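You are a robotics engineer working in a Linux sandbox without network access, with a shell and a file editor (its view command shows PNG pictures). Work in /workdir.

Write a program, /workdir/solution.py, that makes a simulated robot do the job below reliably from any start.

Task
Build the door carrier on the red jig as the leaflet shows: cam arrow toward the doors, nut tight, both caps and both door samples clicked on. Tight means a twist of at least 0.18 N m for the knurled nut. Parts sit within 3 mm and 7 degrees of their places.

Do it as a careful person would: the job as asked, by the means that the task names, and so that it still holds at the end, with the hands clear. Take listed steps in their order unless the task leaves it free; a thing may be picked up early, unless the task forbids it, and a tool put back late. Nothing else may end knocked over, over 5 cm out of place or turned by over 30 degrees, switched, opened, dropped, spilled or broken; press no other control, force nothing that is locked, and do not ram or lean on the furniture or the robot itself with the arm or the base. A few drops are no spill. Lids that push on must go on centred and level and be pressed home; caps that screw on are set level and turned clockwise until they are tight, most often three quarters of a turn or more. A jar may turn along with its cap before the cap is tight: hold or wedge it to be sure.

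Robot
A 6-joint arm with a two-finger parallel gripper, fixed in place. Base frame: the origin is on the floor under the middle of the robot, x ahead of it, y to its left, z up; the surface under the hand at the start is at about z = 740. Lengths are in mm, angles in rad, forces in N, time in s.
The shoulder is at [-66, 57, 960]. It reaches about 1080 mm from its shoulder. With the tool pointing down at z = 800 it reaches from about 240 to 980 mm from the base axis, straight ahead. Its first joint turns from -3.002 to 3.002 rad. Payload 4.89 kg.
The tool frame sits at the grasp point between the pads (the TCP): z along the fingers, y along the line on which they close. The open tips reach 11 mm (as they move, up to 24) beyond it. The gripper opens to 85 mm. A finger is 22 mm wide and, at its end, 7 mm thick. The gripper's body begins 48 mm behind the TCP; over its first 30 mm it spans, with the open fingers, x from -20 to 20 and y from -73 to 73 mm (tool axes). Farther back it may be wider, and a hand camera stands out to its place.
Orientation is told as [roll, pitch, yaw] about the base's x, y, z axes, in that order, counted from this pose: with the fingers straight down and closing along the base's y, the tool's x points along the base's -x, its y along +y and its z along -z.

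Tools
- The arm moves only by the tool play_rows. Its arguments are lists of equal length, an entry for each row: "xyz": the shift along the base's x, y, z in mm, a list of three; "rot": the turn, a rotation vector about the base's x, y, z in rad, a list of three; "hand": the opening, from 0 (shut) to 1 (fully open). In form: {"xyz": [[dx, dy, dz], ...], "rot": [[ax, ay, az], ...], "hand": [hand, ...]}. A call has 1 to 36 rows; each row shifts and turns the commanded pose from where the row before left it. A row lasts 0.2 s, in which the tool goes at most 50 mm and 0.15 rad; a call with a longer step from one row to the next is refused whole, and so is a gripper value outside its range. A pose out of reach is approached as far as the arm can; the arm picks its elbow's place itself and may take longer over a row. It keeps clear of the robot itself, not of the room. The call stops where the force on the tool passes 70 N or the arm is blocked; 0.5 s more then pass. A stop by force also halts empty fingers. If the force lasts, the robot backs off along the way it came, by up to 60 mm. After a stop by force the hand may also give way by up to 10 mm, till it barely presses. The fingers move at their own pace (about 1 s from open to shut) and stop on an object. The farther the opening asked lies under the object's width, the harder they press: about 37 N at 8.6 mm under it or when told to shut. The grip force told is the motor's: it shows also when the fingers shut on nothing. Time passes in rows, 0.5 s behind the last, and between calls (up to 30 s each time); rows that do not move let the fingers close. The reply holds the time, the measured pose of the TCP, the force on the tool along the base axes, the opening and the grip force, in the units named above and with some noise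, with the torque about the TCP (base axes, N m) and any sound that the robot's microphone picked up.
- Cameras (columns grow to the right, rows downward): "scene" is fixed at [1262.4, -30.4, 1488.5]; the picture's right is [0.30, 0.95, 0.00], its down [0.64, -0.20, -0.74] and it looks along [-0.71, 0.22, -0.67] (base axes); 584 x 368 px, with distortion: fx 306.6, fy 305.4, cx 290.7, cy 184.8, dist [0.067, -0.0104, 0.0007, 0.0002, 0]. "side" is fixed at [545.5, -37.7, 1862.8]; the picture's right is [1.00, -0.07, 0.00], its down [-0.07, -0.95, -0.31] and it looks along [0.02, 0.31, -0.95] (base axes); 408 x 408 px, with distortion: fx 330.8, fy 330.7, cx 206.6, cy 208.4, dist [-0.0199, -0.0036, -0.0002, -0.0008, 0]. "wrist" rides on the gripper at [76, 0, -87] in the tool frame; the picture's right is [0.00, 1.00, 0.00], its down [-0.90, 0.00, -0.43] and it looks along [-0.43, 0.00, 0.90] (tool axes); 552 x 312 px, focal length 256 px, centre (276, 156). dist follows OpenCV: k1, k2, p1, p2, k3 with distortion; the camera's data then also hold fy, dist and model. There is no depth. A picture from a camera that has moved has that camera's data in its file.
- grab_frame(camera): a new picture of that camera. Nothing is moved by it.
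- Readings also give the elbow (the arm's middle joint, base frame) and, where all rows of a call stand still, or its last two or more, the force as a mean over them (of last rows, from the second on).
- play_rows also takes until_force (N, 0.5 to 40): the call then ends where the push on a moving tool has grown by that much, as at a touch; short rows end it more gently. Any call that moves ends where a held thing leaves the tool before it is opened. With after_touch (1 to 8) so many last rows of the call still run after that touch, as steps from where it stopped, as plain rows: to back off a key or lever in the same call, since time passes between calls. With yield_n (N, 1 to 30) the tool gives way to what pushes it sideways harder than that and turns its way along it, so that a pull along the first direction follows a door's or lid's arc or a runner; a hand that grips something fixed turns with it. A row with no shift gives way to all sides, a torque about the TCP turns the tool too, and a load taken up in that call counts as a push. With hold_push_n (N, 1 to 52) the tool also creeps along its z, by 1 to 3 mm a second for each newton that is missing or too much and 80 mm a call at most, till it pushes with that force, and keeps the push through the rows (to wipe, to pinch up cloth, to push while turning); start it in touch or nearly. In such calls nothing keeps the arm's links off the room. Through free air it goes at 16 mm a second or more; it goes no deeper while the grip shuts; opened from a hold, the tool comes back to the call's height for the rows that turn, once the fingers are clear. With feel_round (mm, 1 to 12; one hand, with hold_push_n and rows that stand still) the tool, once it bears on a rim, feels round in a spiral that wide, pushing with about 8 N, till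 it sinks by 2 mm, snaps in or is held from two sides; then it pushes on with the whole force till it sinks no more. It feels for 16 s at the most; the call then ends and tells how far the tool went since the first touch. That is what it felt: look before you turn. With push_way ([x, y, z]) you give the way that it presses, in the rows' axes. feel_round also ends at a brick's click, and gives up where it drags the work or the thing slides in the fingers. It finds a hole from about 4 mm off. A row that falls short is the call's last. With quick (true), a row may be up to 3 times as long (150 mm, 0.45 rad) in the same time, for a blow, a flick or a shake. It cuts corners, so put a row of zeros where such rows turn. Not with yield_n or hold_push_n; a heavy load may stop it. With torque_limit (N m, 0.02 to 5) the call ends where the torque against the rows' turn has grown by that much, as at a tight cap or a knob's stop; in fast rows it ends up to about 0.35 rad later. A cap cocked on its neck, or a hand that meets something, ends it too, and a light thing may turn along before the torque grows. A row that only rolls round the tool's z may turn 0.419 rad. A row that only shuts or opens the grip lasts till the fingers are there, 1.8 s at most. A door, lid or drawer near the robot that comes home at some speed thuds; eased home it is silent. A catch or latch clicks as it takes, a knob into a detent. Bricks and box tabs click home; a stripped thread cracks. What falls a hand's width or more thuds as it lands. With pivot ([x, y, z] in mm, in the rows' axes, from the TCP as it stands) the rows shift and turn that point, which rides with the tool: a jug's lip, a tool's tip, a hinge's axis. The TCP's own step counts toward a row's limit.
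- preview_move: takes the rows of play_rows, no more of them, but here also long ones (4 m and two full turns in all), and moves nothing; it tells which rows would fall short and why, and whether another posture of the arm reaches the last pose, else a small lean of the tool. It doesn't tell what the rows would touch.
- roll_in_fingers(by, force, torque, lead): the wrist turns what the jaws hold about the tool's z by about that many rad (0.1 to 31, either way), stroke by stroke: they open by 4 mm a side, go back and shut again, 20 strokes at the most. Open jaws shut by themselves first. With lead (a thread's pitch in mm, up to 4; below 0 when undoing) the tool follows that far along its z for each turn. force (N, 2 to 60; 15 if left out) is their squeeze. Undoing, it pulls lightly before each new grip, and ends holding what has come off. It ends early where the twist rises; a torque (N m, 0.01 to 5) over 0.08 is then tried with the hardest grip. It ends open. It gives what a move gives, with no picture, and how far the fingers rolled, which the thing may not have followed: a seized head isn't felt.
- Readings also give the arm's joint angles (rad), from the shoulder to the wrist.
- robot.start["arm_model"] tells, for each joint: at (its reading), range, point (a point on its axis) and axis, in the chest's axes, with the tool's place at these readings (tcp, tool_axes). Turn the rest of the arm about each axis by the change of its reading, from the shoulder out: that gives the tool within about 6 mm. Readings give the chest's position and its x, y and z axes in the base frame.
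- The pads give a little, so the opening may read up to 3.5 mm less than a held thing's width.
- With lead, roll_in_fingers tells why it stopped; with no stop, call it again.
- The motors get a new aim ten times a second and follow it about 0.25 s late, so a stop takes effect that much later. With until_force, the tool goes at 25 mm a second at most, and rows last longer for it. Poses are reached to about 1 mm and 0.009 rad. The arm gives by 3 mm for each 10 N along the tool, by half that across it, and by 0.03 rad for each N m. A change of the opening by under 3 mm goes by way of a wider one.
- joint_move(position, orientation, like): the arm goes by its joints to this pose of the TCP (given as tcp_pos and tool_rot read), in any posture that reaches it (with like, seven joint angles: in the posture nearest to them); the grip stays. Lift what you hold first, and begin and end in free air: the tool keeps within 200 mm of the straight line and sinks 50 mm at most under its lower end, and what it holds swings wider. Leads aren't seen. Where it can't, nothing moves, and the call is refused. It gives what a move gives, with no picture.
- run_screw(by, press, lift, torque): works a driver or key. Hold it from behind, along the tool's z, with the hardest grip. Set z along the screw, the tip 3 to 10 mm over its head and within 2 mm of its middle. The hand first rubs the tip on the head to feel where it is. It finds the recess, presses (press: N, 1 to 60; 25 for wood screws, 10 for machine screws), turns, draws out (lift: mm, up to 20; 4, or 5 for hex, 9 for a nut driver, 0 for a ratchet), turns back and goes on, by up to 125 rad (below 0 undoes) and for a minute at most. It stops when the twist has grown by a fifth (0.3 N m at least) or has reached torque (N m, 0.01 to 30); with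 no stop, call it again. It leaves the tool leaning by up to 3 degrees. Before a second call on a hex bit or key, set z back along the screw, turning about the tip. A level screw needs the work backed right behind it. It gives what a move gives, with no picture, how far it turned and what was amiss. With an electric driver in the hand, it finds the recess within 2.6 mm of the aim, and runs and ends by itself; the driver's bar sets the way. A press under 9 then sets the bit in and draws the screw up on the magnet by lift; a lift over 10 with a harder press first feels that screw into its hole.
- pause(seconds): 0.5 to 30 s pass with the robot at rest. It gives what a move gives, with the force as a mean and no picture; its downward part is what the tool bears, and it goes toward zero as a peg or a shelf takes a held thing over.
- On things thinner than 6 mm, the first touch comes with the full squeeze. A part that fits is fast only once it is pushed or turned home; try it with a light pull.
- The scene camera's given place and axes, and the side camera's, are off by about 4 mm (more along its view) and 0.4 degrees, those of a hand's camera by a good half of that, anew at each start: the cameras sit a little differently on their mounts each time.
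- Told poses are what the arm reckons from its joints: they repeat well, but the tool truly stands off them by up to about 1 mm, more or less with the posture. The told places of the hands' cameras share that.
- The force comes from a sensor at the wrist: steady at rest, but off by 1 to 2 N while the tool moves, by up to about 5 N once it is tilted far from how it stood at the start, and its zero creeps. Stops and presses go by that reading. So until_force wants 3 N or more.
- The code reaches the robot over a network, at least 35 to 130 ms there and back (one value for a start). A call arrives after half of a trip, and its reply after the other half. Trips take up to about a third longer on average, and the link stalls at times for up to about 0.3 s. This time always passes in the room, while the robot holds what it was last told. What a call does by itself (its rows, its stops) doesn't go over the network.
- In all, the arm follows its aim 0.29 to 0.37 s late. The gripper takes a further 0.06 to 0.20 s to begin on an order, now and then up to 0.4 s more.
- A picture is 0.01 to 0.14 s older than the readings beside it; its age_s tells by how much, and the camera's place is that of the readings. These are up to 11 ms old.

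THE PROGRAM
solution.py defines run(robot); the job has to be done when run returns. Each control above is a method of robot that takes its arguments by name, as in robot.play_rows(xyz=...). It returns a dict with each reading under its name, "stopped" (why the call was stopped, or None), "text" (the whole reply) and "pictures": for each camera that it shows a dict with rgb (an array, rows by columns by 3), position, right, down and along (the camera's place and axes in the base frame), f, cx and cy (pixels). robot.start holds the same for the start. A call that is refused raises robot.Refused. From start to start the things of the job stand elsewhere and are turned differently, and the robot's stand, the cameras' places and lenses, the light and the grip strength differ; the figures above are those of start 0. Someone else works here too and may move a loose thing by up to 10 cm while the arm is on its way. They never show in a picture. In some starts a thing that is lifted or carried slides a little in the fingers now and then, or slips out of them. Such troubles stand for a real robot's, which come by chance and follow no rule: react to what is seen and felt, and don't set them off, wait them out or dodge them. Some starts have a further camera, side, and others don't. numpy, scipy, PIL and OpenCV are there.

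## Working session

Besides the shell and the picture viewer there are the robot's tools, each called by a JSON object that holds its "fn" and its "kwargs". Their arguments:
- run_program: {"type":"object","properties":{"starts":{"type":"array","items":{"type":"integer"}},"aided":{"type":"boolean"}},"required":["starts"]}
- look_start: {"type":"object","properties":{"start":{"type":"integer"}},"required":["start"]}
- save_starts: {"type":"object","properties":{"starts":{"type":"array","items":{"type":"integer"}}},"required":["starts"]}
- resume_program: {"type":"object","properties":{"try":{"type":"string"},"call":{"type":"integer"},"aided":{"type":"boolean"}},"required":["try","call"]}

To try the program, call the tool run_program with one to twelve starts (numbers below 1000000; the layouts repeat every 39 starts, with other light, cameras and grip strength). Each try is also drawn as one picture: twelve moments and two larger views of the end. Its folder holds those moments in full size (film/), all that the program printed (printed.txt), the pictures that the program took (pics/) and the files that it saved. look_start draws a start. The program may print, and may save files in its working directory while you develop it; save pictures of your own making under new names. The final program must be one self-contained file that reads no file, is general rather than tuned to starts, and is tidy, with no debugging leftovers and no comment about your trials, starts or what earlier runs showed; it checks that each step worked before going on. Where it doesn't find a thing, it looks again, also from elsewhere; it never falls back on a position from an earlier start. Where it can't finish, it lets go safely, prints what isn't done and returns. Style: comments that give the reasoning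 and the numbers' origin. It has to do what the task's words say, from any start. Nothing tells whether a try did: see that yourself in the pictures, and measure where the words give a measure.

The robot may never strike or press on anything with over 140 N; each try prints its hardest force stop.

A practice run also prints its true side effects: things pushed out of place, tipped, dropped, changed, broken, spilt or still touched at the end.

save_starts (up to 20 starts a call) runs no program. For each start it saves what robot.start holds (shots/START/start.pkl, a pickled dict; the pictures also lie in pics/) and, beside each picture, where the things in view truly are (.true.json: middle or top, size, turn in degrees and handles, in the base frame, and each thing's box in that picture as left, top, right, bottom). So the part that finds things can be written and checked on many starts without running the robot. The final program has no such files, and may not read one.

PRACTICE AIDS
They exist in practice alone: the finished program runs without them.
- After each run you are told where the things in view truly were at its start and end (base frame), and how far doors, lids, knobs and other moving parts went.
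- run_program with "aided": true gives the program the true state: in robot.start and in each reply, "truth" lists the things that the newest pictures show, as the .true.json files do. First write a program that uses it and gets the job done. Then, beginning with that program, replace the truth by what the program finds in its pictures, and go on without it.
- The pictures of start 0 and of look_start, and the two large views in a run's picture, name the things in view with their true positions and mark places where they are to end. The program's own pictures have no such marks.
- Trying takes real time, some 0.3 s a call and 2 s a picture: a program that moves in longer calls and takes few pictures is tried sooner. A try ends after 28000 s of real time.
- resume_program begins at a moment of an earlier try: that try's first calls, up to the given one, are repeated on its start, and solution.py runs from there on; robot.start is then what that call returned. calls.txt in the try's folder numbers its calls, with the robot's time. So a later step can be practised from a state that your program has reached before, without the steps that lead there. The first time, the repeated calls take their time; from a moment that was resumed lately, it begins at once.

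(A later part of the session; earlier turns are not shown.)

View /workdir/v/m0.png

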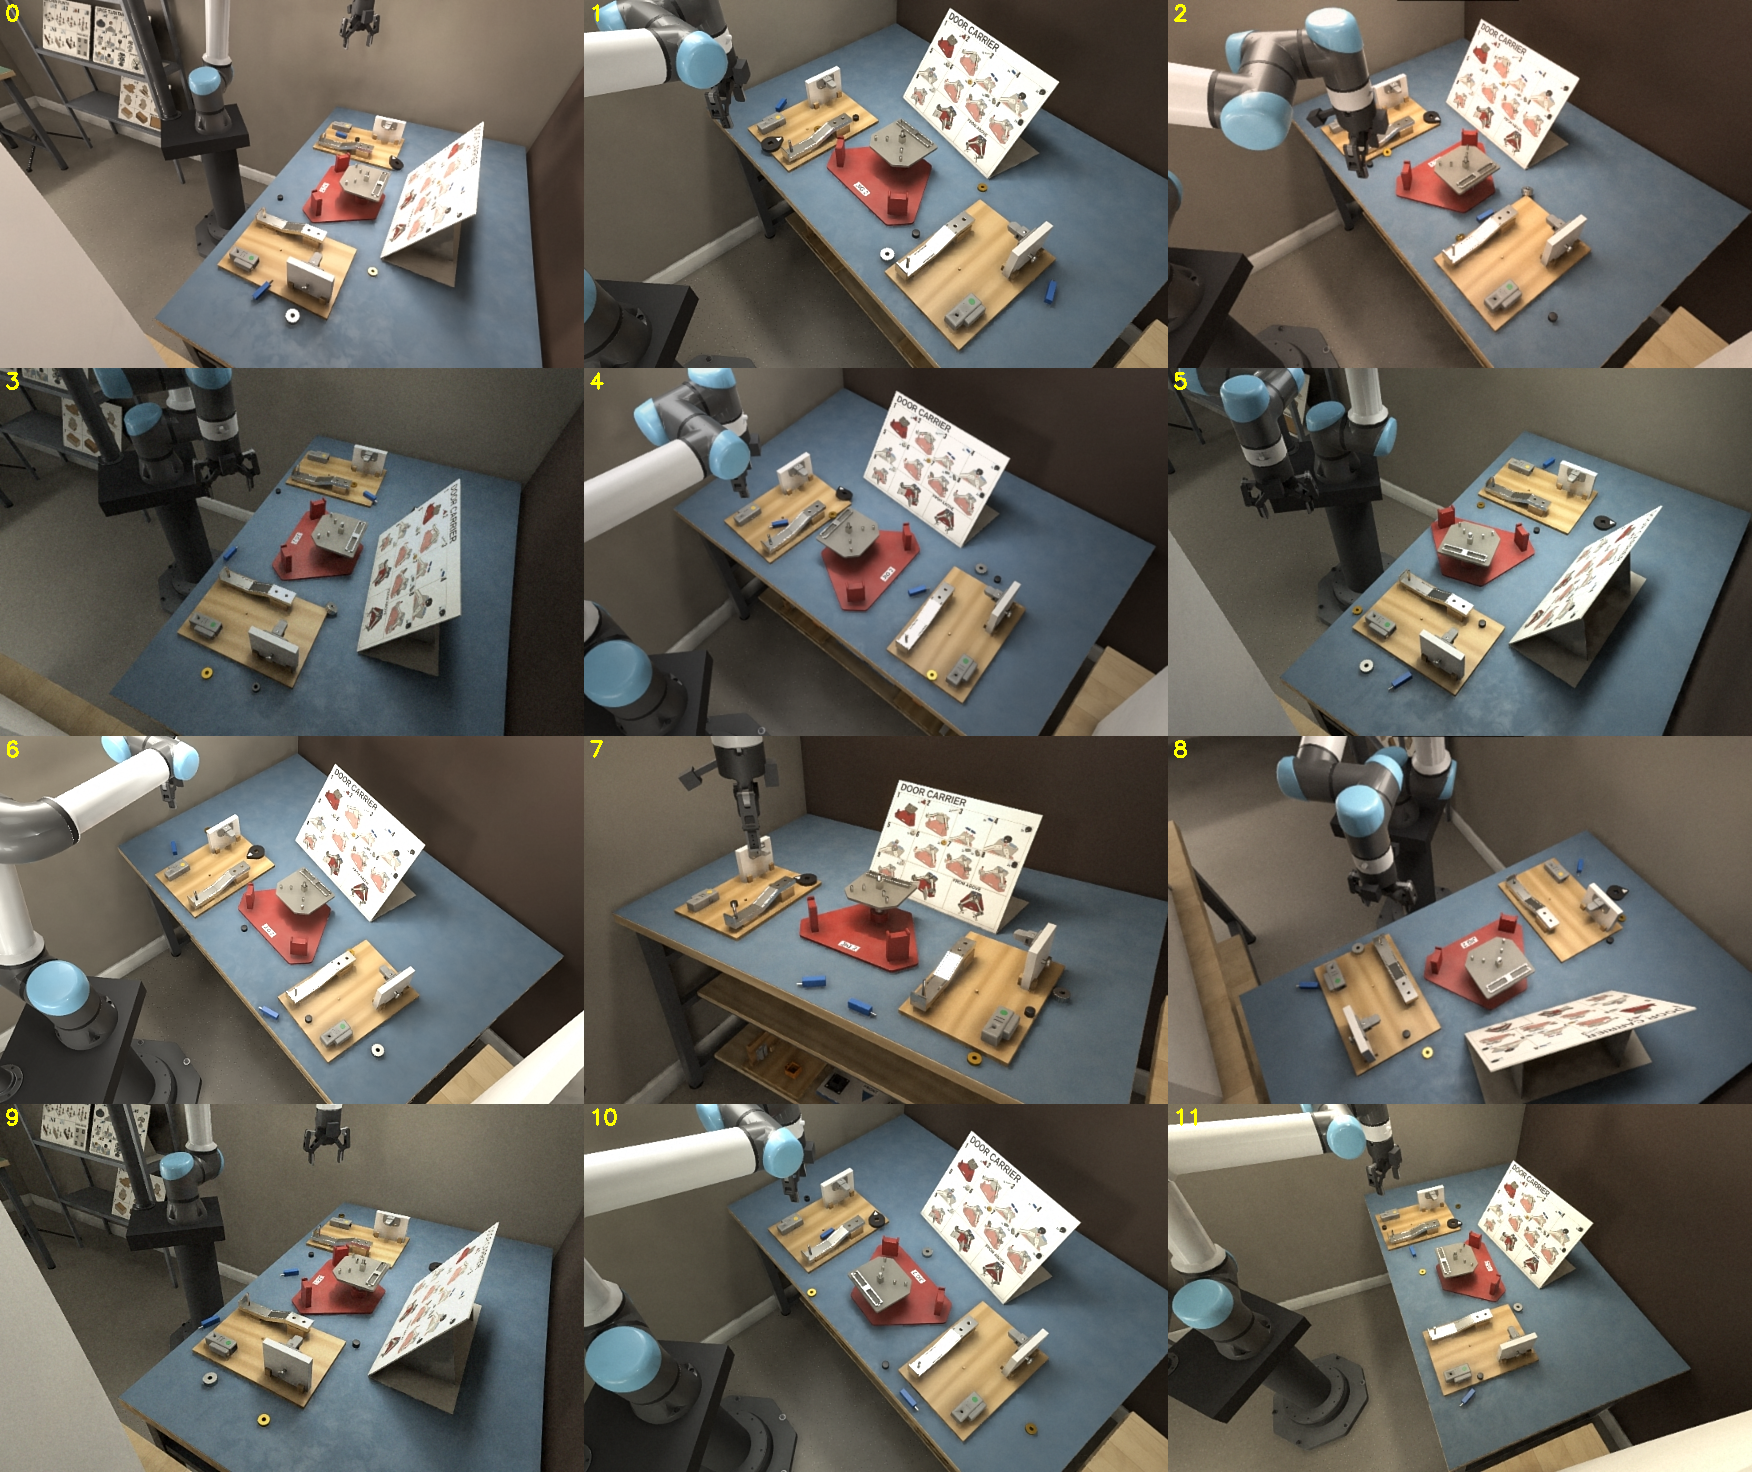

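```bash
cd /workdir; mkdir -p dev; cat > dev/truth.py <<'E'
import json,glob,pickle,numpy as np
def truth(s):
    th={}
    for f in sorted(glob.glob(f'/workdir/shots/{s}/pics/*.true.json')):
        for t in json.load(open(f))['things']:
            th[(t['name'],tuple(t['centre']))]=t
    return list(th.values())
def start(s):
    return pickle.load(open(f'/workdir/shots/{s}/start.pkl','rb'))
E
cd dev; python3 - <<'E'
from truth import *
for s in range(39):
    T=truth(s)
    b=[t for t in T if t['name']=='parts board']
    out=[]
    for t in sorted(T,key=lambda t:t['name']):
        if t['name'] in('damper','pivot bush','cam','pivot cap','knurled nut'):
            out.append(f"{t['name'].split()[-1][:4]} z{t['centre'][2]:.0f} t{t['tilt']}")
    print(s,[(x['centre'][:2],x['yaw']) for x in b],' | '.join(out))
E
```

```text
0 [([306.0, 574.0], -44.0)] cam z757 t21 | damp z761 t0 | damp z760 t21 | nut z747 t0 | bush z744 t0 | bush z744 t0 | cap z759 t0 | cap z747 t0
1 [([315.0, 711.0], -45.0)] cam z758 t0 | damp z749 t0 | damp z749 t0 | nut z747 t0 | bush z756 t0 | bush z744 t0 | cap z759 t0 | cap z747 t0
2 [([803.0, 223.0], -45.0)] cam z758 t0 | damp z749 t0 | nut z754 t26 | bush z751 t37 | bush z751 t41 | cap z747 t0 | cap z747 t0
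3 [([732.0, 152.0], -45.0)] cam z746 t0 | damp z761 t0 | damp z749 t0 | nut z755 t33 | bush z756 t0 | bush z744 t0 | cap z747 t0 | cap z747 t180
4 [([354.0, 606.0], -50.0)] cam z755 t23 | damp z761 t0 | damp z749 t0 | nut z747 t0 | bush z756 t0 | bush z756 t0 | cap z747 t0 | cap z747 t0
5 [] cam z746 t0 | damp z749 t0 | damp z749 t0 | nut z747 t0 | bush z744 t0 | bush z744 t0 | cap z747 t0 | cap z759 t0
6 [([279.0, 586.0], -43.0)] cam z758 t0 | damp z749 t0 | damp z749 t0 | nut z747 t0 | bush z744 t0 | bush z756 t0 | cap z747 t0 | cap z759 t0
7 [] cam z758 t0 | damp z749 t0 | damp z749 t0 | nut z747 t0 | bush z756 t0 | bush z744 t0 | cap z759 t0 | cap z759 t0
8 [([715.0, 151.0], -46.0)] cam z746 t0 | damp z749 t0 | damp z749 t0 | nut z759 t0 | bush z744 t0 | bush z744 t0 | cap z747 t0 | cap z759 t0
9 [([317.0, 620.0], -44.0)] cam z746 t0 | damp z749 t0 | damp z749 t0 | nut z747 t0 | bush z744 t0 | bush z744 t0 | cap z747 t0 | cap z747 t0
10 [([350.0, 605.0], -45.0)] cam z758 t0 | damp z761 t0 | damp z749 t0 | nut z747 t0 | bush z744 t0 | bush z744 t0 | cap z747 t180 | cap z747 t0
11 [([251.0, 738.0], -43.0)] cam z758 t0 | damp z749 t0 | damp z749 t0 | nut z747 t0 | bush z744 t0 | bush z744 t0 | cap z759 t0 | cap z759 t0
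12 [] cam z746 t0 | damp z749 t0 | damp z749 t0 | nut z757 t44 | bush z744 t0 | bush z756 t0 | cap z747 t0 | cap z747 t0
13 [([732.0, 152.0], -45.0)] cam z746 t0 | damp z747 t90 | damp z749 t0 | nut z747 t0 | bush z744 t0 | bush z751 t37 | cap z747 t0 | cap z759 t0
14 [([767.0, 187.0], -45.0)] cam z755 t24 | damp z749 t0 | damp z749 t0 | nut z747 t0 | bush z744 t0 | bush z744 t0 | cap z759 t0 | cap z759 t0
15 [([279.0, 675.0], -45.0)] cam z746 t0 | damp z749 t0 | damp z761 t0 | nut z747 t0 | bush z744 t0 | bush z744 t180 | cap z747 t0 | cap z759 t0
16 [([758.0, 319.0], -92.0)] cam z746 t0 | damp z749 t0 | damp z749 t0 | nut z759 t0 | bush z744 t0 | bush z744 t0 | cap z747 t0 | cap z759 t0
17 [([264.0, 700.0], -49.0)] cam z758 t0 | damp z761 t0 | damp z749 t0 | nut z747 t0 | bush z744 t0 | bush z744 t0 | cap z747 t0 | cap z747 t0
18 [([385.0, 711.0], -45.0)] cam z746 t0 | damp z749 t0 | damp z749 t0 | nut z747 t0 | bush z744 t0 | bush z744 t0 | cap z747 t0 | cap z747 t0
19 [] cam z758 t0 | damp z749 t0 | damp z749 t0 | nut z747 t0 | bush z744 t0 | bush z756 t0 | cap z747 t0 | cap z752 t45
20 [([207.0, 678.0], -42.0)] cam z758 t0 | damp z749 t0 | damp z749 t0 | nut z754 t27 | bush z744 t0 | bush z744 t0 | cap z759 t0 | cap z747 t0
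21 [([345.0, 518.0], -47.0)] cam z746 t0 | damp z749 t0 | damp z761 t0 | nut z759 t0 | bush z744 t0 | bush z744 t0 | cap z759 t0 | cap z747 t0
22 [] cam z746 t0 | damp z749 t0 | damp z749 t0 | nut z759 t0 | bush z744 t0 | bush z756 t0 | cap z759 t0 | cap z747 t0
23 [([276.0, 790.0], -53.0)] cam z758 t0 | damp z749 t0 | damp z749 t0 | nut z759 t0 | bush z756 t0 | bush z744 t0 | cap z747 t0 | cap z747 t0
24 [([421.0, 675.0], -45.0)] cam z746 t0 | damp z749 t0 | damp z749 t0 | nut z759 t0 | bush z752 t45 | bush z744 t0 | cap z747 t0 | cap z747 t0
25 [([767.0, 117.0], -45.0)] cam z758 t0 | damp z762 t27 | damp z749 t0 | nut z747 t0 | bush z744 t0 | bush z744 t0 | cap z747 t0 | cap z759 t0
26 [([209.0, 675.0], -45.0)] cam z746 t0 | damp z749 t0 | damp z749 t0 | nut z747 t0 | bush z744 t0 | bush z744 t0 | cap z759 t0 | cap z747 t0
27 [([803.0, 152.0], -45.0)] cam z746 t0 | damp z749 t0 | damp z747 t90 | nut z759 t0 | bush z756 t0 | bush z751 t35 | cap z750 t90 | cap z747 t0
28 [([659.0, 119.0], -86.0)] cam z746 t0 | damp z761 t0 | damp z749 t0 | nut z747 t0 | bush z756 t0 | bush z744 t0 | cap z759 t0 | cap z747 t0
29 [([325.0, 605.0], -46.0)] cam z758 t0 | damp z749 t0 | damp z761 t0 | nut z747 t0 | bush z744 t0 | bush z744 t0 | cap z747 t0 | cap z747 t0
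30 [] cam z746 t0 | damp z761 t0 | damp z749 t0 | nut z756 t35 | bush z744 t0 | bush z751 t41 | cap z747 t0 | cap z759 t0
31 [([734.0, 287.0], -46.0)] cam z746 t0 | damp z749 t0 | damp z747 t90 | nut z747 t0 | bush z744 t0 | bush z752 t44 | cap z759 t0 | cap z747 t0
32 [([838.0, 117.0], -45.0)] cam z754 t21 | damp z749 t0 | damp z761 t0 | nut z747 t0 | bush z756 t0 | bush z744 t0 | cap z747 t0 | cap z747 t180
33 [([331.0, 682.0], -48.0)] cam z756 t21 | damp z749 t0 | damp z749 t0 | nut z747 t0 | bush z756 t0 | bush z744 t0 | cap z759 t0 | cap z747 t0
34 [] cam z752 t11 | damp z749 t0 | damp z749 t0 | nut z747 t0 | bush z752 t51 | bush z756 t0 | cap z747 t0 | cap z747 t0
35 [([457.0, 642.0], -42.0)] cam z758 t0 | damp z749 t0 | damp z749 t0 | nut z759 t0 | bush z751 t37 | bush z756 t0 | cap z747 t0 | cap z759 t0
36 [] cam z758 t0 | damp z749 t0 | damp z749 t0 | nut z747 t0 | bush z744 t0 | bush z744 t0 | cap z747 t0 | cap z747 t0
37 [([279.0, 675.0], -45.0)] cam z758 t0 | damp z749 t0 | damp z749 t0 | nut z747 t0 | bush z744 t0 | bush z753 t90 | cap z750 t90 | cap z747 t0
38 [([286.0, 693.0], -44.0)] cam z746 t0 | damp z749 t0 | damp z749 t0 | nut z747 t0 | bush z744 t0 | bush z744 t0 | cap z747 t0 | cap z747 t0
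```

```bash
cd /workdir/dev; python3 - <<'E'
from truth import *
for s in range(39):
    T=truth(s)
    out=[]
    for t in sorted(T,key=lambda t:t['name']):
        if t['name'] in('carrier arm','door sample','left door holder','right door holder'):
            out.append(f"{t['name'][:9]} {t['centre'][0]:.0f},{t['centre'][1]:.0f},{t['centre'][2]:.0f} y{t['yaw']:.0f}")
    print(s,' | '.join(out))
E
```

```text
0 carrier a 337,492,791 y-134 | carrier a 685,147,791 y-135 | door samp 335,679,802 y-134 | door samp 872,147,802 y45 | left door 180,552,765 y136 | right doo 746,-10,765 y135
1 carrier a 345,628,791 y-135 | carrier a 685,289,791 y-135 | door samp 345,815,802 y-135 | door samp 872,288,802 y45 | left door 188,690,765 y135 | right doo 746,132,765 y135
2 carrier a 381,593,791 y-135 | carrier a 720,253,791 y-135 | door samp 380,780,802 y-135 | door samp 907,253,802 y45 | left door 224,654,765 y135 | right doo 782,97,765 y135
3 carrier a 265,536,791 y-134 | carrier a 649,183,791 y-135 | door samp 261,723,802 y-134 | door samp 836,182,802 y45 | left door 107,595,765 y136 | right doo 711,26,765 y135
4 carrier a 377,521,791 y-140 | carrier a 723,176,791 y-133 | door samp 394,707,802 y-140 | door samp 910,182,802 y47 | left door 226,597,765 y130 | right doo 789,22,765 y137
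5 carrier a 274,557,791 y-135 | carrier a 612,234,791 y-136 | door samp 274,744,802 y-135 | door samp 799,231,802 y44 | left door 117,619,765 y135 | right doo 671,76,765 y134
6 carrier a 312,504,791 y-133 | carrier a 659,198,791 y-138 | door samp 306,691,802 y-133 | door samp 846,187,802 y42 | left door 153,561,765 y137 | right doo 711,38,765 y132
7 carrier a 476,603,791 y-137 | carrier a 840,227,791 y-139 | door samp 480,790,802 y-137 | door samp 1027,214,802 y41 | left door 321,669,765 y133 | right doo 892,66,765 y131
8 carrier a 318,516,791 y-136 | carrier a 633,183,791 y-136 | door samp 320,703,802 y-136 | door samp 820,179,802 y44 | left door 162,580,765 y134 | right doo 692,25,765 y134
9 carrier a 349,538,791 y-134 | carrier a 685,218,791 y-135 | door samp 345,725,802 y-134 | door samp 872,217,802 y45 | left door 191,596,765 y136 | right doo 746,61,765 y135
10 carrier a 381,522,791 y-135 | carrier a 720,183,791 y-135 | door samp 380,709,802 y-135 | door samp 907,182,802 y45 | left door 224,584,765 y135 | right doo 782,26,765 y135
11 carrier a 285,656,791 y-133 | carrier a 649,324,791 y-135 | door samp 278,843,802 y-133 | door samp 836,324,802 y45 | left door 126,713,765 y137 | right doo 711,167,765 y135
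12 carrier a 487,557,791 y-135 | carrier a 826,218,791 y-135 | door samp 486,744,802 y-135 | door samp 1013,217,802 y45 | left door 330,619,765 y135 | right doo 888,61,765 y135
13 carrier a 310,522,791 y-135 | carrier a 649,183,791 y-135 | door samp 309,709,802 y-135 | door samp 836,182,802 y45 | left door 153,584,765 y135 | right doo 711,26,765 y135
14 carrier a 336,564,791 y-134 | carrier a 685,218,791 y-135 | door samp 331,751,802 y-134 | door samp 872,217,802 y45 | left door 178,622,765 y136 | right doo 746,61,765 y135
15 carrier a 310,593,791 y-135 | carrier a 672,234,791 y-144 | door samp 309,780,802 y-135 | door samp 856,205,802 y36 | left door 153,654,765 y135 | right doo 709,69,765 y126
16 carrier a 719,240,791 y178 | carrier a 746,-230,791 y179 | door samp 855,368,802 y178 | door samp 876,-364,802 y-1 | left door 657,397,765 y88 | right doo 676,-383,765 y89
17 carrier a 288,615,791 y-139 | carrier a 649,253,791 y-135 | door samp 302,802,802 y-139 | door samp 836,253,802 y45 | left door 137,689,765 y131 | right doo 711,97,765 y135
18 carrier a 416,628,791 y-135 | carrier a 755,289,791 y-135 | door samp 415,815,802 y-135 | door samp 942,288,802 y45 | left door 259,690,765 y135 | right doo 817,132,765 y135
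19 carrier a 416,628,791 y-135 | carrier a 755,289,791 y-135 | door samp 415,815,802 y-135 | door samp 942,288,802 y45 | left door 259,690,765 y135 | right doo 817,132,765 y135
20 carrier a 242,597,791 y-132 | carrier a 579,253,791 y-135 | door samp 233,784,802 y-132 | door samp 765,253,802 y45 | left door 82,652,765 y138 | right doo 640,97,765 y135
21 carrier a 372,434,791 y-137 | carrier a 716,120,791 y-136 | door samp 379,621,802 y-137 | door samp 903,116,802 y44 | left door 218,502,765 y133 | right doo 775,-38,765 y134
22 carrier a 455,590,791 y-137 | carrier a 803,250,791 y-142 | door samp 462,777,802 y-137 | door samp 988,226,802 y38 | left door 301,658,765 y133 | right doo 844,87,765 y128
23 carrier a 295,704,791 y-143 | carrier a 649,324,791 y-135 | door samp 320,889,802 y-143 | door samp 836,324,802 y45 | left door 148,787,765 y127 | right doo 711,168,765 y135
24 carrier a 451,593,791 y-135 | carrier a 808,262,791 y-141 | door samp 451,780,802 y-135 | door samp 993,241,802 y39 | left door 295,654,765 y135 | right doo 852,100,765 y129
25 carrier a 345,487,791 y-135 | carrier a 685,147,791 y-135 | door samp 345,674,802 y-135 | door samp 872,147,802 y45 | left door 188,548,765 y135 | right doo 746,-10,765 y135
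26 carrier a 239,593,791 y-135 | carrier a 579,253,791 y-135 | door samp 239,780,802 y-135 | door samp 765,253,802 y45 | left door 82,654,765 y135 | right doo 640,97,765 y135
27 carrier a 350,520,791 y-135 | carrier a 720,183,791 y-135 | door samp 349,707,802 y-135 | door samp 907,182,802 y45 | left door 193,581,765 y135 | right doo 782,26,765 y135
28 carrier a 629,36,791 y-176 | carrier a 633,-504,791 y-176 | door samp 750,179,802 y-176 | door samp 773,-627,802 y4 | left door 550,185,765 y94 | right doo 576,-663,765 y94
29 carrier a 355,522,791 y-136 | carrier a 733,136,791 y-133 | door samp 356,709,802 y-136 | door samp 920,142,802 y47 | left door 199,585,765 y134 | right doo 801,-18,765 y137
30 carrier a 331,655,791 y-134 | carrier a 675,302,791 y-139 | door samp 329,842,802 y-134 | door samp 862,290,802 y41 | left door 174,716,765 y136 | right doo 727,142,765 y131
31 carrier a 289,663,791 y-130 | carrier a 652,320,791 y-136 | door samp 271,849,802 y-130 | door samp 839,315,802 y44 | left door 127,710,765 y140 | right doo 711,162,765 y134
32 carrier a 417,532,791 y-137 | carrier a 755,147,791 y-135 | door samp 425,719,802 y-137 | door samp 942,147,802 y45 | left door 263,601,765 y133 | right doo 817,-10,765 y135
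33 carrier a 358,598,791 y-138 | carrier a 720,253,791 y-135 | door samp 366,785,802 y-138 | door samp 907,253,802 y45 | left door 204,667,765 y132 | right doo 782,97,765 y135
34 carrier a 489,657,791 y-143 | carrier a 824,297,791 y-135 | door samp 513,842,802 y-143 | door samp 1011,296,802 y45 | left door 341,739,765 y127 | right doo 885,140,765 y135
35 carrier a 491,561,791 y-132 | carrier a 827,199,791 y-133 | door samp 482,747,802 y-132 | door samp 1013,207,802 y47 | left door 332,615,765 y138 | right doo 895,45,765 y137
36 carrier a 427,616,791 y-139 | carrier a 791,253,791 y-135 | door samp 438,803,802 y-139 | door samp 978,253,802 y45 | left door 274,688,765 y131 | right doo 852,97,765 y135
37 carrier a 310,593,791 y-135 | carrier a 649,253,791 y-135 | door samp 309,780,802 y-135 | door samp 836,253,802 y45 | left door 153,654,765 y135 | right doo 711,97,765 y135
38 carrier a 318,611,791 y-134 | carrier a 638,262,791 y-136 | door samp 314,798,802 y-134 | door samp 824,258,802 y44 | left door 160,670,765 y136 | right doo 697,104,765 y134
```

```bash
cd /workdir/dev; cat > geo.py <<'E'
import numpy as np, cv2, json
def K(c): return np.array([[c['f'],0,c['cx']],[0,c.get('fy',c['f']),c['cy']],[0,0,1.]])
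def D(c): return np.array(c.get('dist',np.zeros(5)),float)
def Rc(c): return np.array([c['right'],c['down'],c['along']],float)
def ray(c,uv):
    p=cv2.undistortPoints(np.array(uv,float).reshape(-1,1,2),K(c),D(c)).reshape(-1,2)
    d=np.c_[p,np.ones(len(p))]@Rc(c)
    return d/np.linalg.norm(d,axis=1)[:,None]
def proj(c,P):
    q=(np.array(P,float).reshape(-1,3)-np.array(c['position']))@Rc(c).T
    return cv2.projectPoints(q,np.zeros(3),np.zeros(3),K(c),D(c))[0].reshape(-1,2)
def tri(obs):
    A=np.zeros((3,3));b=np.zeros(3)
    for c,uv in obs:
        d=ray(c,uv)[0];M=np.eye(3)-np.outer(d,d);A+=M;b+=M@np.array(c['position'])
    p=np.linalg.solve(A,b)
    return p,[np.round(proj(c,p)[0]-uv,2) for c,uv in obs]
def onz(c,uv,z):
    d=ray(c,uv);o=np.array(c['position']);return o+d*((z-o[2])/d[:,2])[:,None]
E
python3 - <<'E'
from truth import *; from geo import *
P=start(0)['pictures']
for a,b in [((660,165),(1450,365)),((988,382),(1427,641)),((848,581),(1143,772)),((582,388),(1222,522))]:
    print(tri([(P['side'],np.array(a)/3-1/3),(P['scene'],np.array(b)/3-1/3)]))
E
```

```text
(array([ 645.54373962,  766.21950913, 1003.48860452]), [array([-0.15,  0.61]), array([ 0.7 , -0.36])])
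(array([ 949.15770073,  474.56994254, 1004.46106548]), [array([-0.09,  0.32]), array([ 0.48, -0.17])])
(array([847.73870192, 366.35474074, 751.66200894]), [array([-0.  ,  0.17]), array([ 0.18, -0.08])])
(array([544.6551475 , 652.76160441, 748.12143134]), [array([-0.14,  0.86]), array([ 0.87, -0.36])])
```

```bash
cd /workdir; cat > dev/base.py <<'E'
import numpy as np, cv2, time, os, sys, pickle
from scipy.spatial.transform import Rotation as Rot
R0=np.diag([-1.,1.,-1.])
def rz(a): return Rot.from_rotvec([0,0,a]).as_matrix()
def Rof(r): return Rot.from_euler('xyz',r['tool_rot']).as_matrix()@R0
CAMP=np.array([76,0,-87.]);CAMA=np.array([-.4303,0,.9027]);CAMD=np.array([-.9027,0,-.4303])
class Arm:
    def __init__(s,robot):
        s.robot=robot;s.r=robot.start;s.hand=s.r['opening']/85.2
        s.hand=min(1,s.hand)
    @property
    def p(s): return np.array(s.r['tcp_pos'],float)
    @property
    def R(s): return Rof(s.r)
    def rows(s,xyz,rot=None,hand=None,**k):
        n=len(xyz)
        if hand is not None: s.hand=hand
        rot=np.zeros((n,3)) if rot is None else rot
        s.r=s.robot.play_rows(xyz=np.array(xyz,float).tolist(),rot=np.array(rot,float).tolist(),hand=[float(s.hand)]*n,**k)
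        return s.r
    def go(s,p,R=None,step=45,hand=None,**k):
        R=s.R if R is None else R
        d=np.array(p,float)-s.p;w=Rot.from_matrix(R@s.R.T).as_rotvec()
        n=int(max(1,np.ceil(np.linalg.norm(d)/step),np.ceil(np.linalg.norm(w)/.14)))
        left=n
        while left:
            m=min(left,36);left-=m
            s.rows([d/n]*m,[w/n]*m,hand,**k)
            if s.r['stopped']: print('STOP',s.r['stopped']);break
        return s.r
    def pic(s):
        r=s.robot.grab_frame(camera='wrist');return r['pictures']['wrist']
def campose(target,az,tilt,dist):
    """tool pose whose camera looks at target heading az, tilt from straight down"""
    R=rz(az)@Rot.from_rotvec([0,-(tilt-np.arcsin(.4303)),0]).as_matrix()@R0
    c=np.array(target)-R@CAMA*dist
    return c-R@CAMP,R
E
cat > solution.py <<'E'
import sys; sys.path.insert(0,'/workdir/dev')
from base import *
def run(robot):
    print(os.getcwd(), [m for m in dir(robot) if not m.startswith('_')])
    a=Arm(robot)
    TL=np.array([645.5,766.2,1003.5]);TR=np.array([949.2,474.6,1004.5]);BL=np.array([544.7,652.8,748.1])
    az=np.radians(46)
    p,R=campose(TL+(TR-TL)*.5+(BL-TL)*.45,az,np.radians(55),300)
    a.go([p[0],p[1],1100],R); print(a.r['text']); print(a.r.keys())
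    a.go(p,R); a.pic()
    for v in (.22,.52,.8):
        for u in (.125,.375,.625,.875):
            p,R=campose(TL+(TR-TL)*u+(BL-TL)*v,az,np.radians(60 if v<.4 else 45 if v<.6 else 30),165 if v<.7 else 170)
            a.go(p,R);print(p.round(1),a.p,a.r['stopped']); a.pic()
    r=robot.grab_frame(camera='wrist');print(r['text'],r.keys())
E
```

```text
(no output)
```

{"fn": "run_program", "kwargs": {"starts": [0], "aided": true}}

```text
start 0: the program ran to its end; ended at 25 s after 28 calls; force stops 0; side effects: none; picture: runs/003_start0/film.png
truly, at the start (base frame, mm): carrier jig middle [587.0, 389.0, 809.0], turned -45.0 degrees; carrier arm middle [337.0, 492.0, 791.0], turned -134.0 degrees; damper middle [247.0, 524.0, 761.0], turned 36.0 degrees; pivot bush middle [221.0, 778.0, 744.0], turned -43.0 degrees; left door holder middle [180.0, 552.0, 765.0], turned 136.0 degrees; carrier arm middle [685.0, 147.0, 791.0], turned -135.0 degrees; damper middle [847.0, 25.0, 760.0], turned 112.0 degrees; pivot bush middle [880.0, 324.0, 744.0], turned 163.0 degrees; right door holder middle [746.0, -10.0, 765.0], turned 135.0 degrees; cam middle [479.0, 639.0, 757.0], turned -81.0 degrees; pivot cap middle [289.0, 573.0, 759.0], turned 97.0 degrees; door sample middle [335.0, 679.0, 802.0], turned -134.0 degrees; pivot cap middle [523.0, 162.0, 747.0], turned -51.0 degrees; door sample middle [872.0, 147.0, 802.0], turned 45.0 degrees; knurled nut middle [933.0, 75.0, 747.0], turned 121.0 degrees; parts board middle [306.0, 574.0, 762.0], turned -44.0 degrees
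truly, at the end (base frame, mm): carrier jig middle [587.0, 389.0, 809.0], turned -45.0 degrees; carrier arm middle [337.0, 492.0, 791.0], turned -134.0 degrees; damper middle [247.0, 524.0, 761.0], turned 36.0 degrees; pivot bush middle [221.0, 778.0, 744.0], turned -43.0 degrees; left door holder middle [180.0, 552.0, 765.0], turned 136.0 degrees; carrier arm middle [685.0, 147.0, 791.0], turned -135.0 degrees; damper middle [847.0, 25.0, 760.0], turned 112.0 degrees; pivot bush middle [880.0, 324.0, 744.0], turned 163.0 degrees; right door holder middle [746.0, -10.0, 765.0], turned 135.0 degrees; cam middle [479.0, 639.0, 757.0], turned -81.0 degrees; pivot cap middle [289.0, 573.0, 759.0], turned 97.0 degrees; door sample middle [335.0, 679.0, 802.0], turned -134.0 degrees; pivot cap middle [523.0, 162.0, 747.0], turned -51.0 degrees; door sample middle [872.0, 147.0, 802.0], turned 45.0 degrees; knurled nut middle [933.0, 75.0, 747.0], turned 121.0 degrees; leaflet middle [763.0, 580.0, 873.0], turned -44.0 degrees
/workdir/runs/003_start0 ['Refused', 'start']
time: 3.4
tcp_pos: [658.0, 470.8, 1099.4]
tool_rot: [0.003, -0.513, 0.804]
contact_force: [-1.3, 0.2, 0.8]
moment: [-0.06, -0.14, -0.08]
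opening: 85.2
finger_force: 0.0
joint angles: [0.431, 0.384, 0.0, 1.419, 2.286, 1.388, -0.33]
elbow: [202.1, 73.1, 1354.0]
joints allow a turn about the tool's z of: [3.316, -2.618]
chest position: [0.1, -0.1, 960.0]
chest axes: [[1.0, -0.0001, 0.0], [0.0001, 1.0, 0.0], [0.0, 0.0, 1.0]]
dict_keys(['stopped', 'text', 'time', 'tcp_pos', 'tool_rot', 'contact_force', 'moment', 'opening', 'finger_force', 'joint angles', 'elbow', "joints allow a turn about the tool's z of", 'chest position', 'chest axes', 'truth', 'pictures'])
[ 639.8  682.5 1001.3] [ 640.   681.9 1001.4] None
[ 715.7  609.6 1001.6] [ 716.   609.7 1001.4] None
[ 791.6  536.7 1001.8] [ 791.8  536.3 1002. ] None
[ 867.5  463.8 1002.1] [ 866.9  463.7 1001.9] None
[619.9 659.3 930.9] [619.4 659.1 929.9] None
[695.9 586.4 931.1] [696.3 586.9 931.9] None
[771.8 513.5 931.4] [771.6 512.9 930.9] None
[847.7 440.6 931.6] [848.3 441.4 931.4] None
[601.2 637.3 865.8] [601.4 637.  865.9] None
[677.1 564.4 866. ] [676.3 564.4 865.9] None
[753.  491.5 866.3] [753.3 491.7 866.3] None
[828.9 418.6 866.5] [828.4 418.  866.8] None
taken dict_keys(['stopped', 'text', 'taken', 'truth', 'pictures'])
```

```bash
cd /workdir; ls runs/003_start0 runs/003_start0/*/; cat runs/003_start0/calls.txt | cut -c1-200 | head; python3 -c "
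import cv2,glob,numpy as np
fs=sorted(glob.glob('runs/003_start0/pics/*wrist.png'));print(fs)
"
```

```text
runs/003_start0:
calls.txt
film
film.png
pics
printed.txt
solution.py

runs/003_start0/film/:
00_0s.png
01_0s.png
02_6s.png
03_6s.png
04_6s.png
05_13s.png
06_13s.png
07_20s.png
08_20s.png
09_20s.png
10_25s.png
11_25s.png

runs/003_start0/pics/:
000_scene.json
000_scene.png
000_side.json
000_side.png
000_wrist.json
000_wrist.png
003_wrist.json
003_wrist.png
006_wrist.json
006_wrist.png
008_wrist.json
008_wrist.png
010_wrist.json
010_wrist.png
012_wrist.json
012_wrist.png
015_wrist.json
015_wrist.png
017_wrist.json
017_wrist.png
019_wrist.json
019_wrist.png
021_wrist.json
021_wrist.png
024_wrist.json
024_wrist.png
026_wrist.json
026_wrist.png
028_wrist.json
028_wrist.png
030_wrist.json
030_wrist.png
031_wrist.json
031_wrist.png
1 3.4 s play_rows
2 4.5 s play_rows
3 4.7 s grab_frame
4 6.4 s play_rows
5 6.5 s grab_frame
6 7.9 s play_rows
7 8.0 s grab_frame
8 9.4 s play_rows
9 9.5 s grab_frame
10 10.9 s play_rows
['runs/003_start0/pics/000_wrist.png', 'runs/003_start0/pics/003_wrist.png', 'runs/003_start0/pics/006_wrist.png', 'runs/003_start0/pics/008_wrist.png', 'runs/003_start0/pics/010_wrist.png', 'runs/003_start0/pics/012_wrist.png', 'runs/003_start0/pics/015_wrist.png', 'runs/003_start0/pics/017_wrist.png', 'runs/003_start0/pics/019_wrist.png', 'runs/003_start0/pics/021_wrist.png', 'runs/003_start0/pics/024_wrist.png', 'runs/003_start0/pics/026_wrist.png', 'runs/003_start0/pics/028_wrist.png', 'runs/003_start0/pics/030_wrist.png', 'runs/003_start0/pics/031_wrist.png']
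```

```bash
cd /workdir; python3 -c "
import cv2,glob,numpy as np
fs=sorted(glob.glob('runs/003_start0/pics/*wrist.png'))
up=lambda im,k:cv2.resize(im,None,fx=k,fy=k,interpolation=cv2.INTER_CUBIC)
cv2.imwrite('v/l0.png',up(cv2.imread(fs[1]),2.5))
for r in range(3):
    ims=[up(cv2.imread(f)[20:260,140:410],3) for f in fs[2+4*r:6+4*r]]
    cv2.imwrite(f'v/l{r+1}.png',np.vstack([np.hstack(ims[:2]),np.hstack(ims[2:])]))
"
```

```text
(no output)
```

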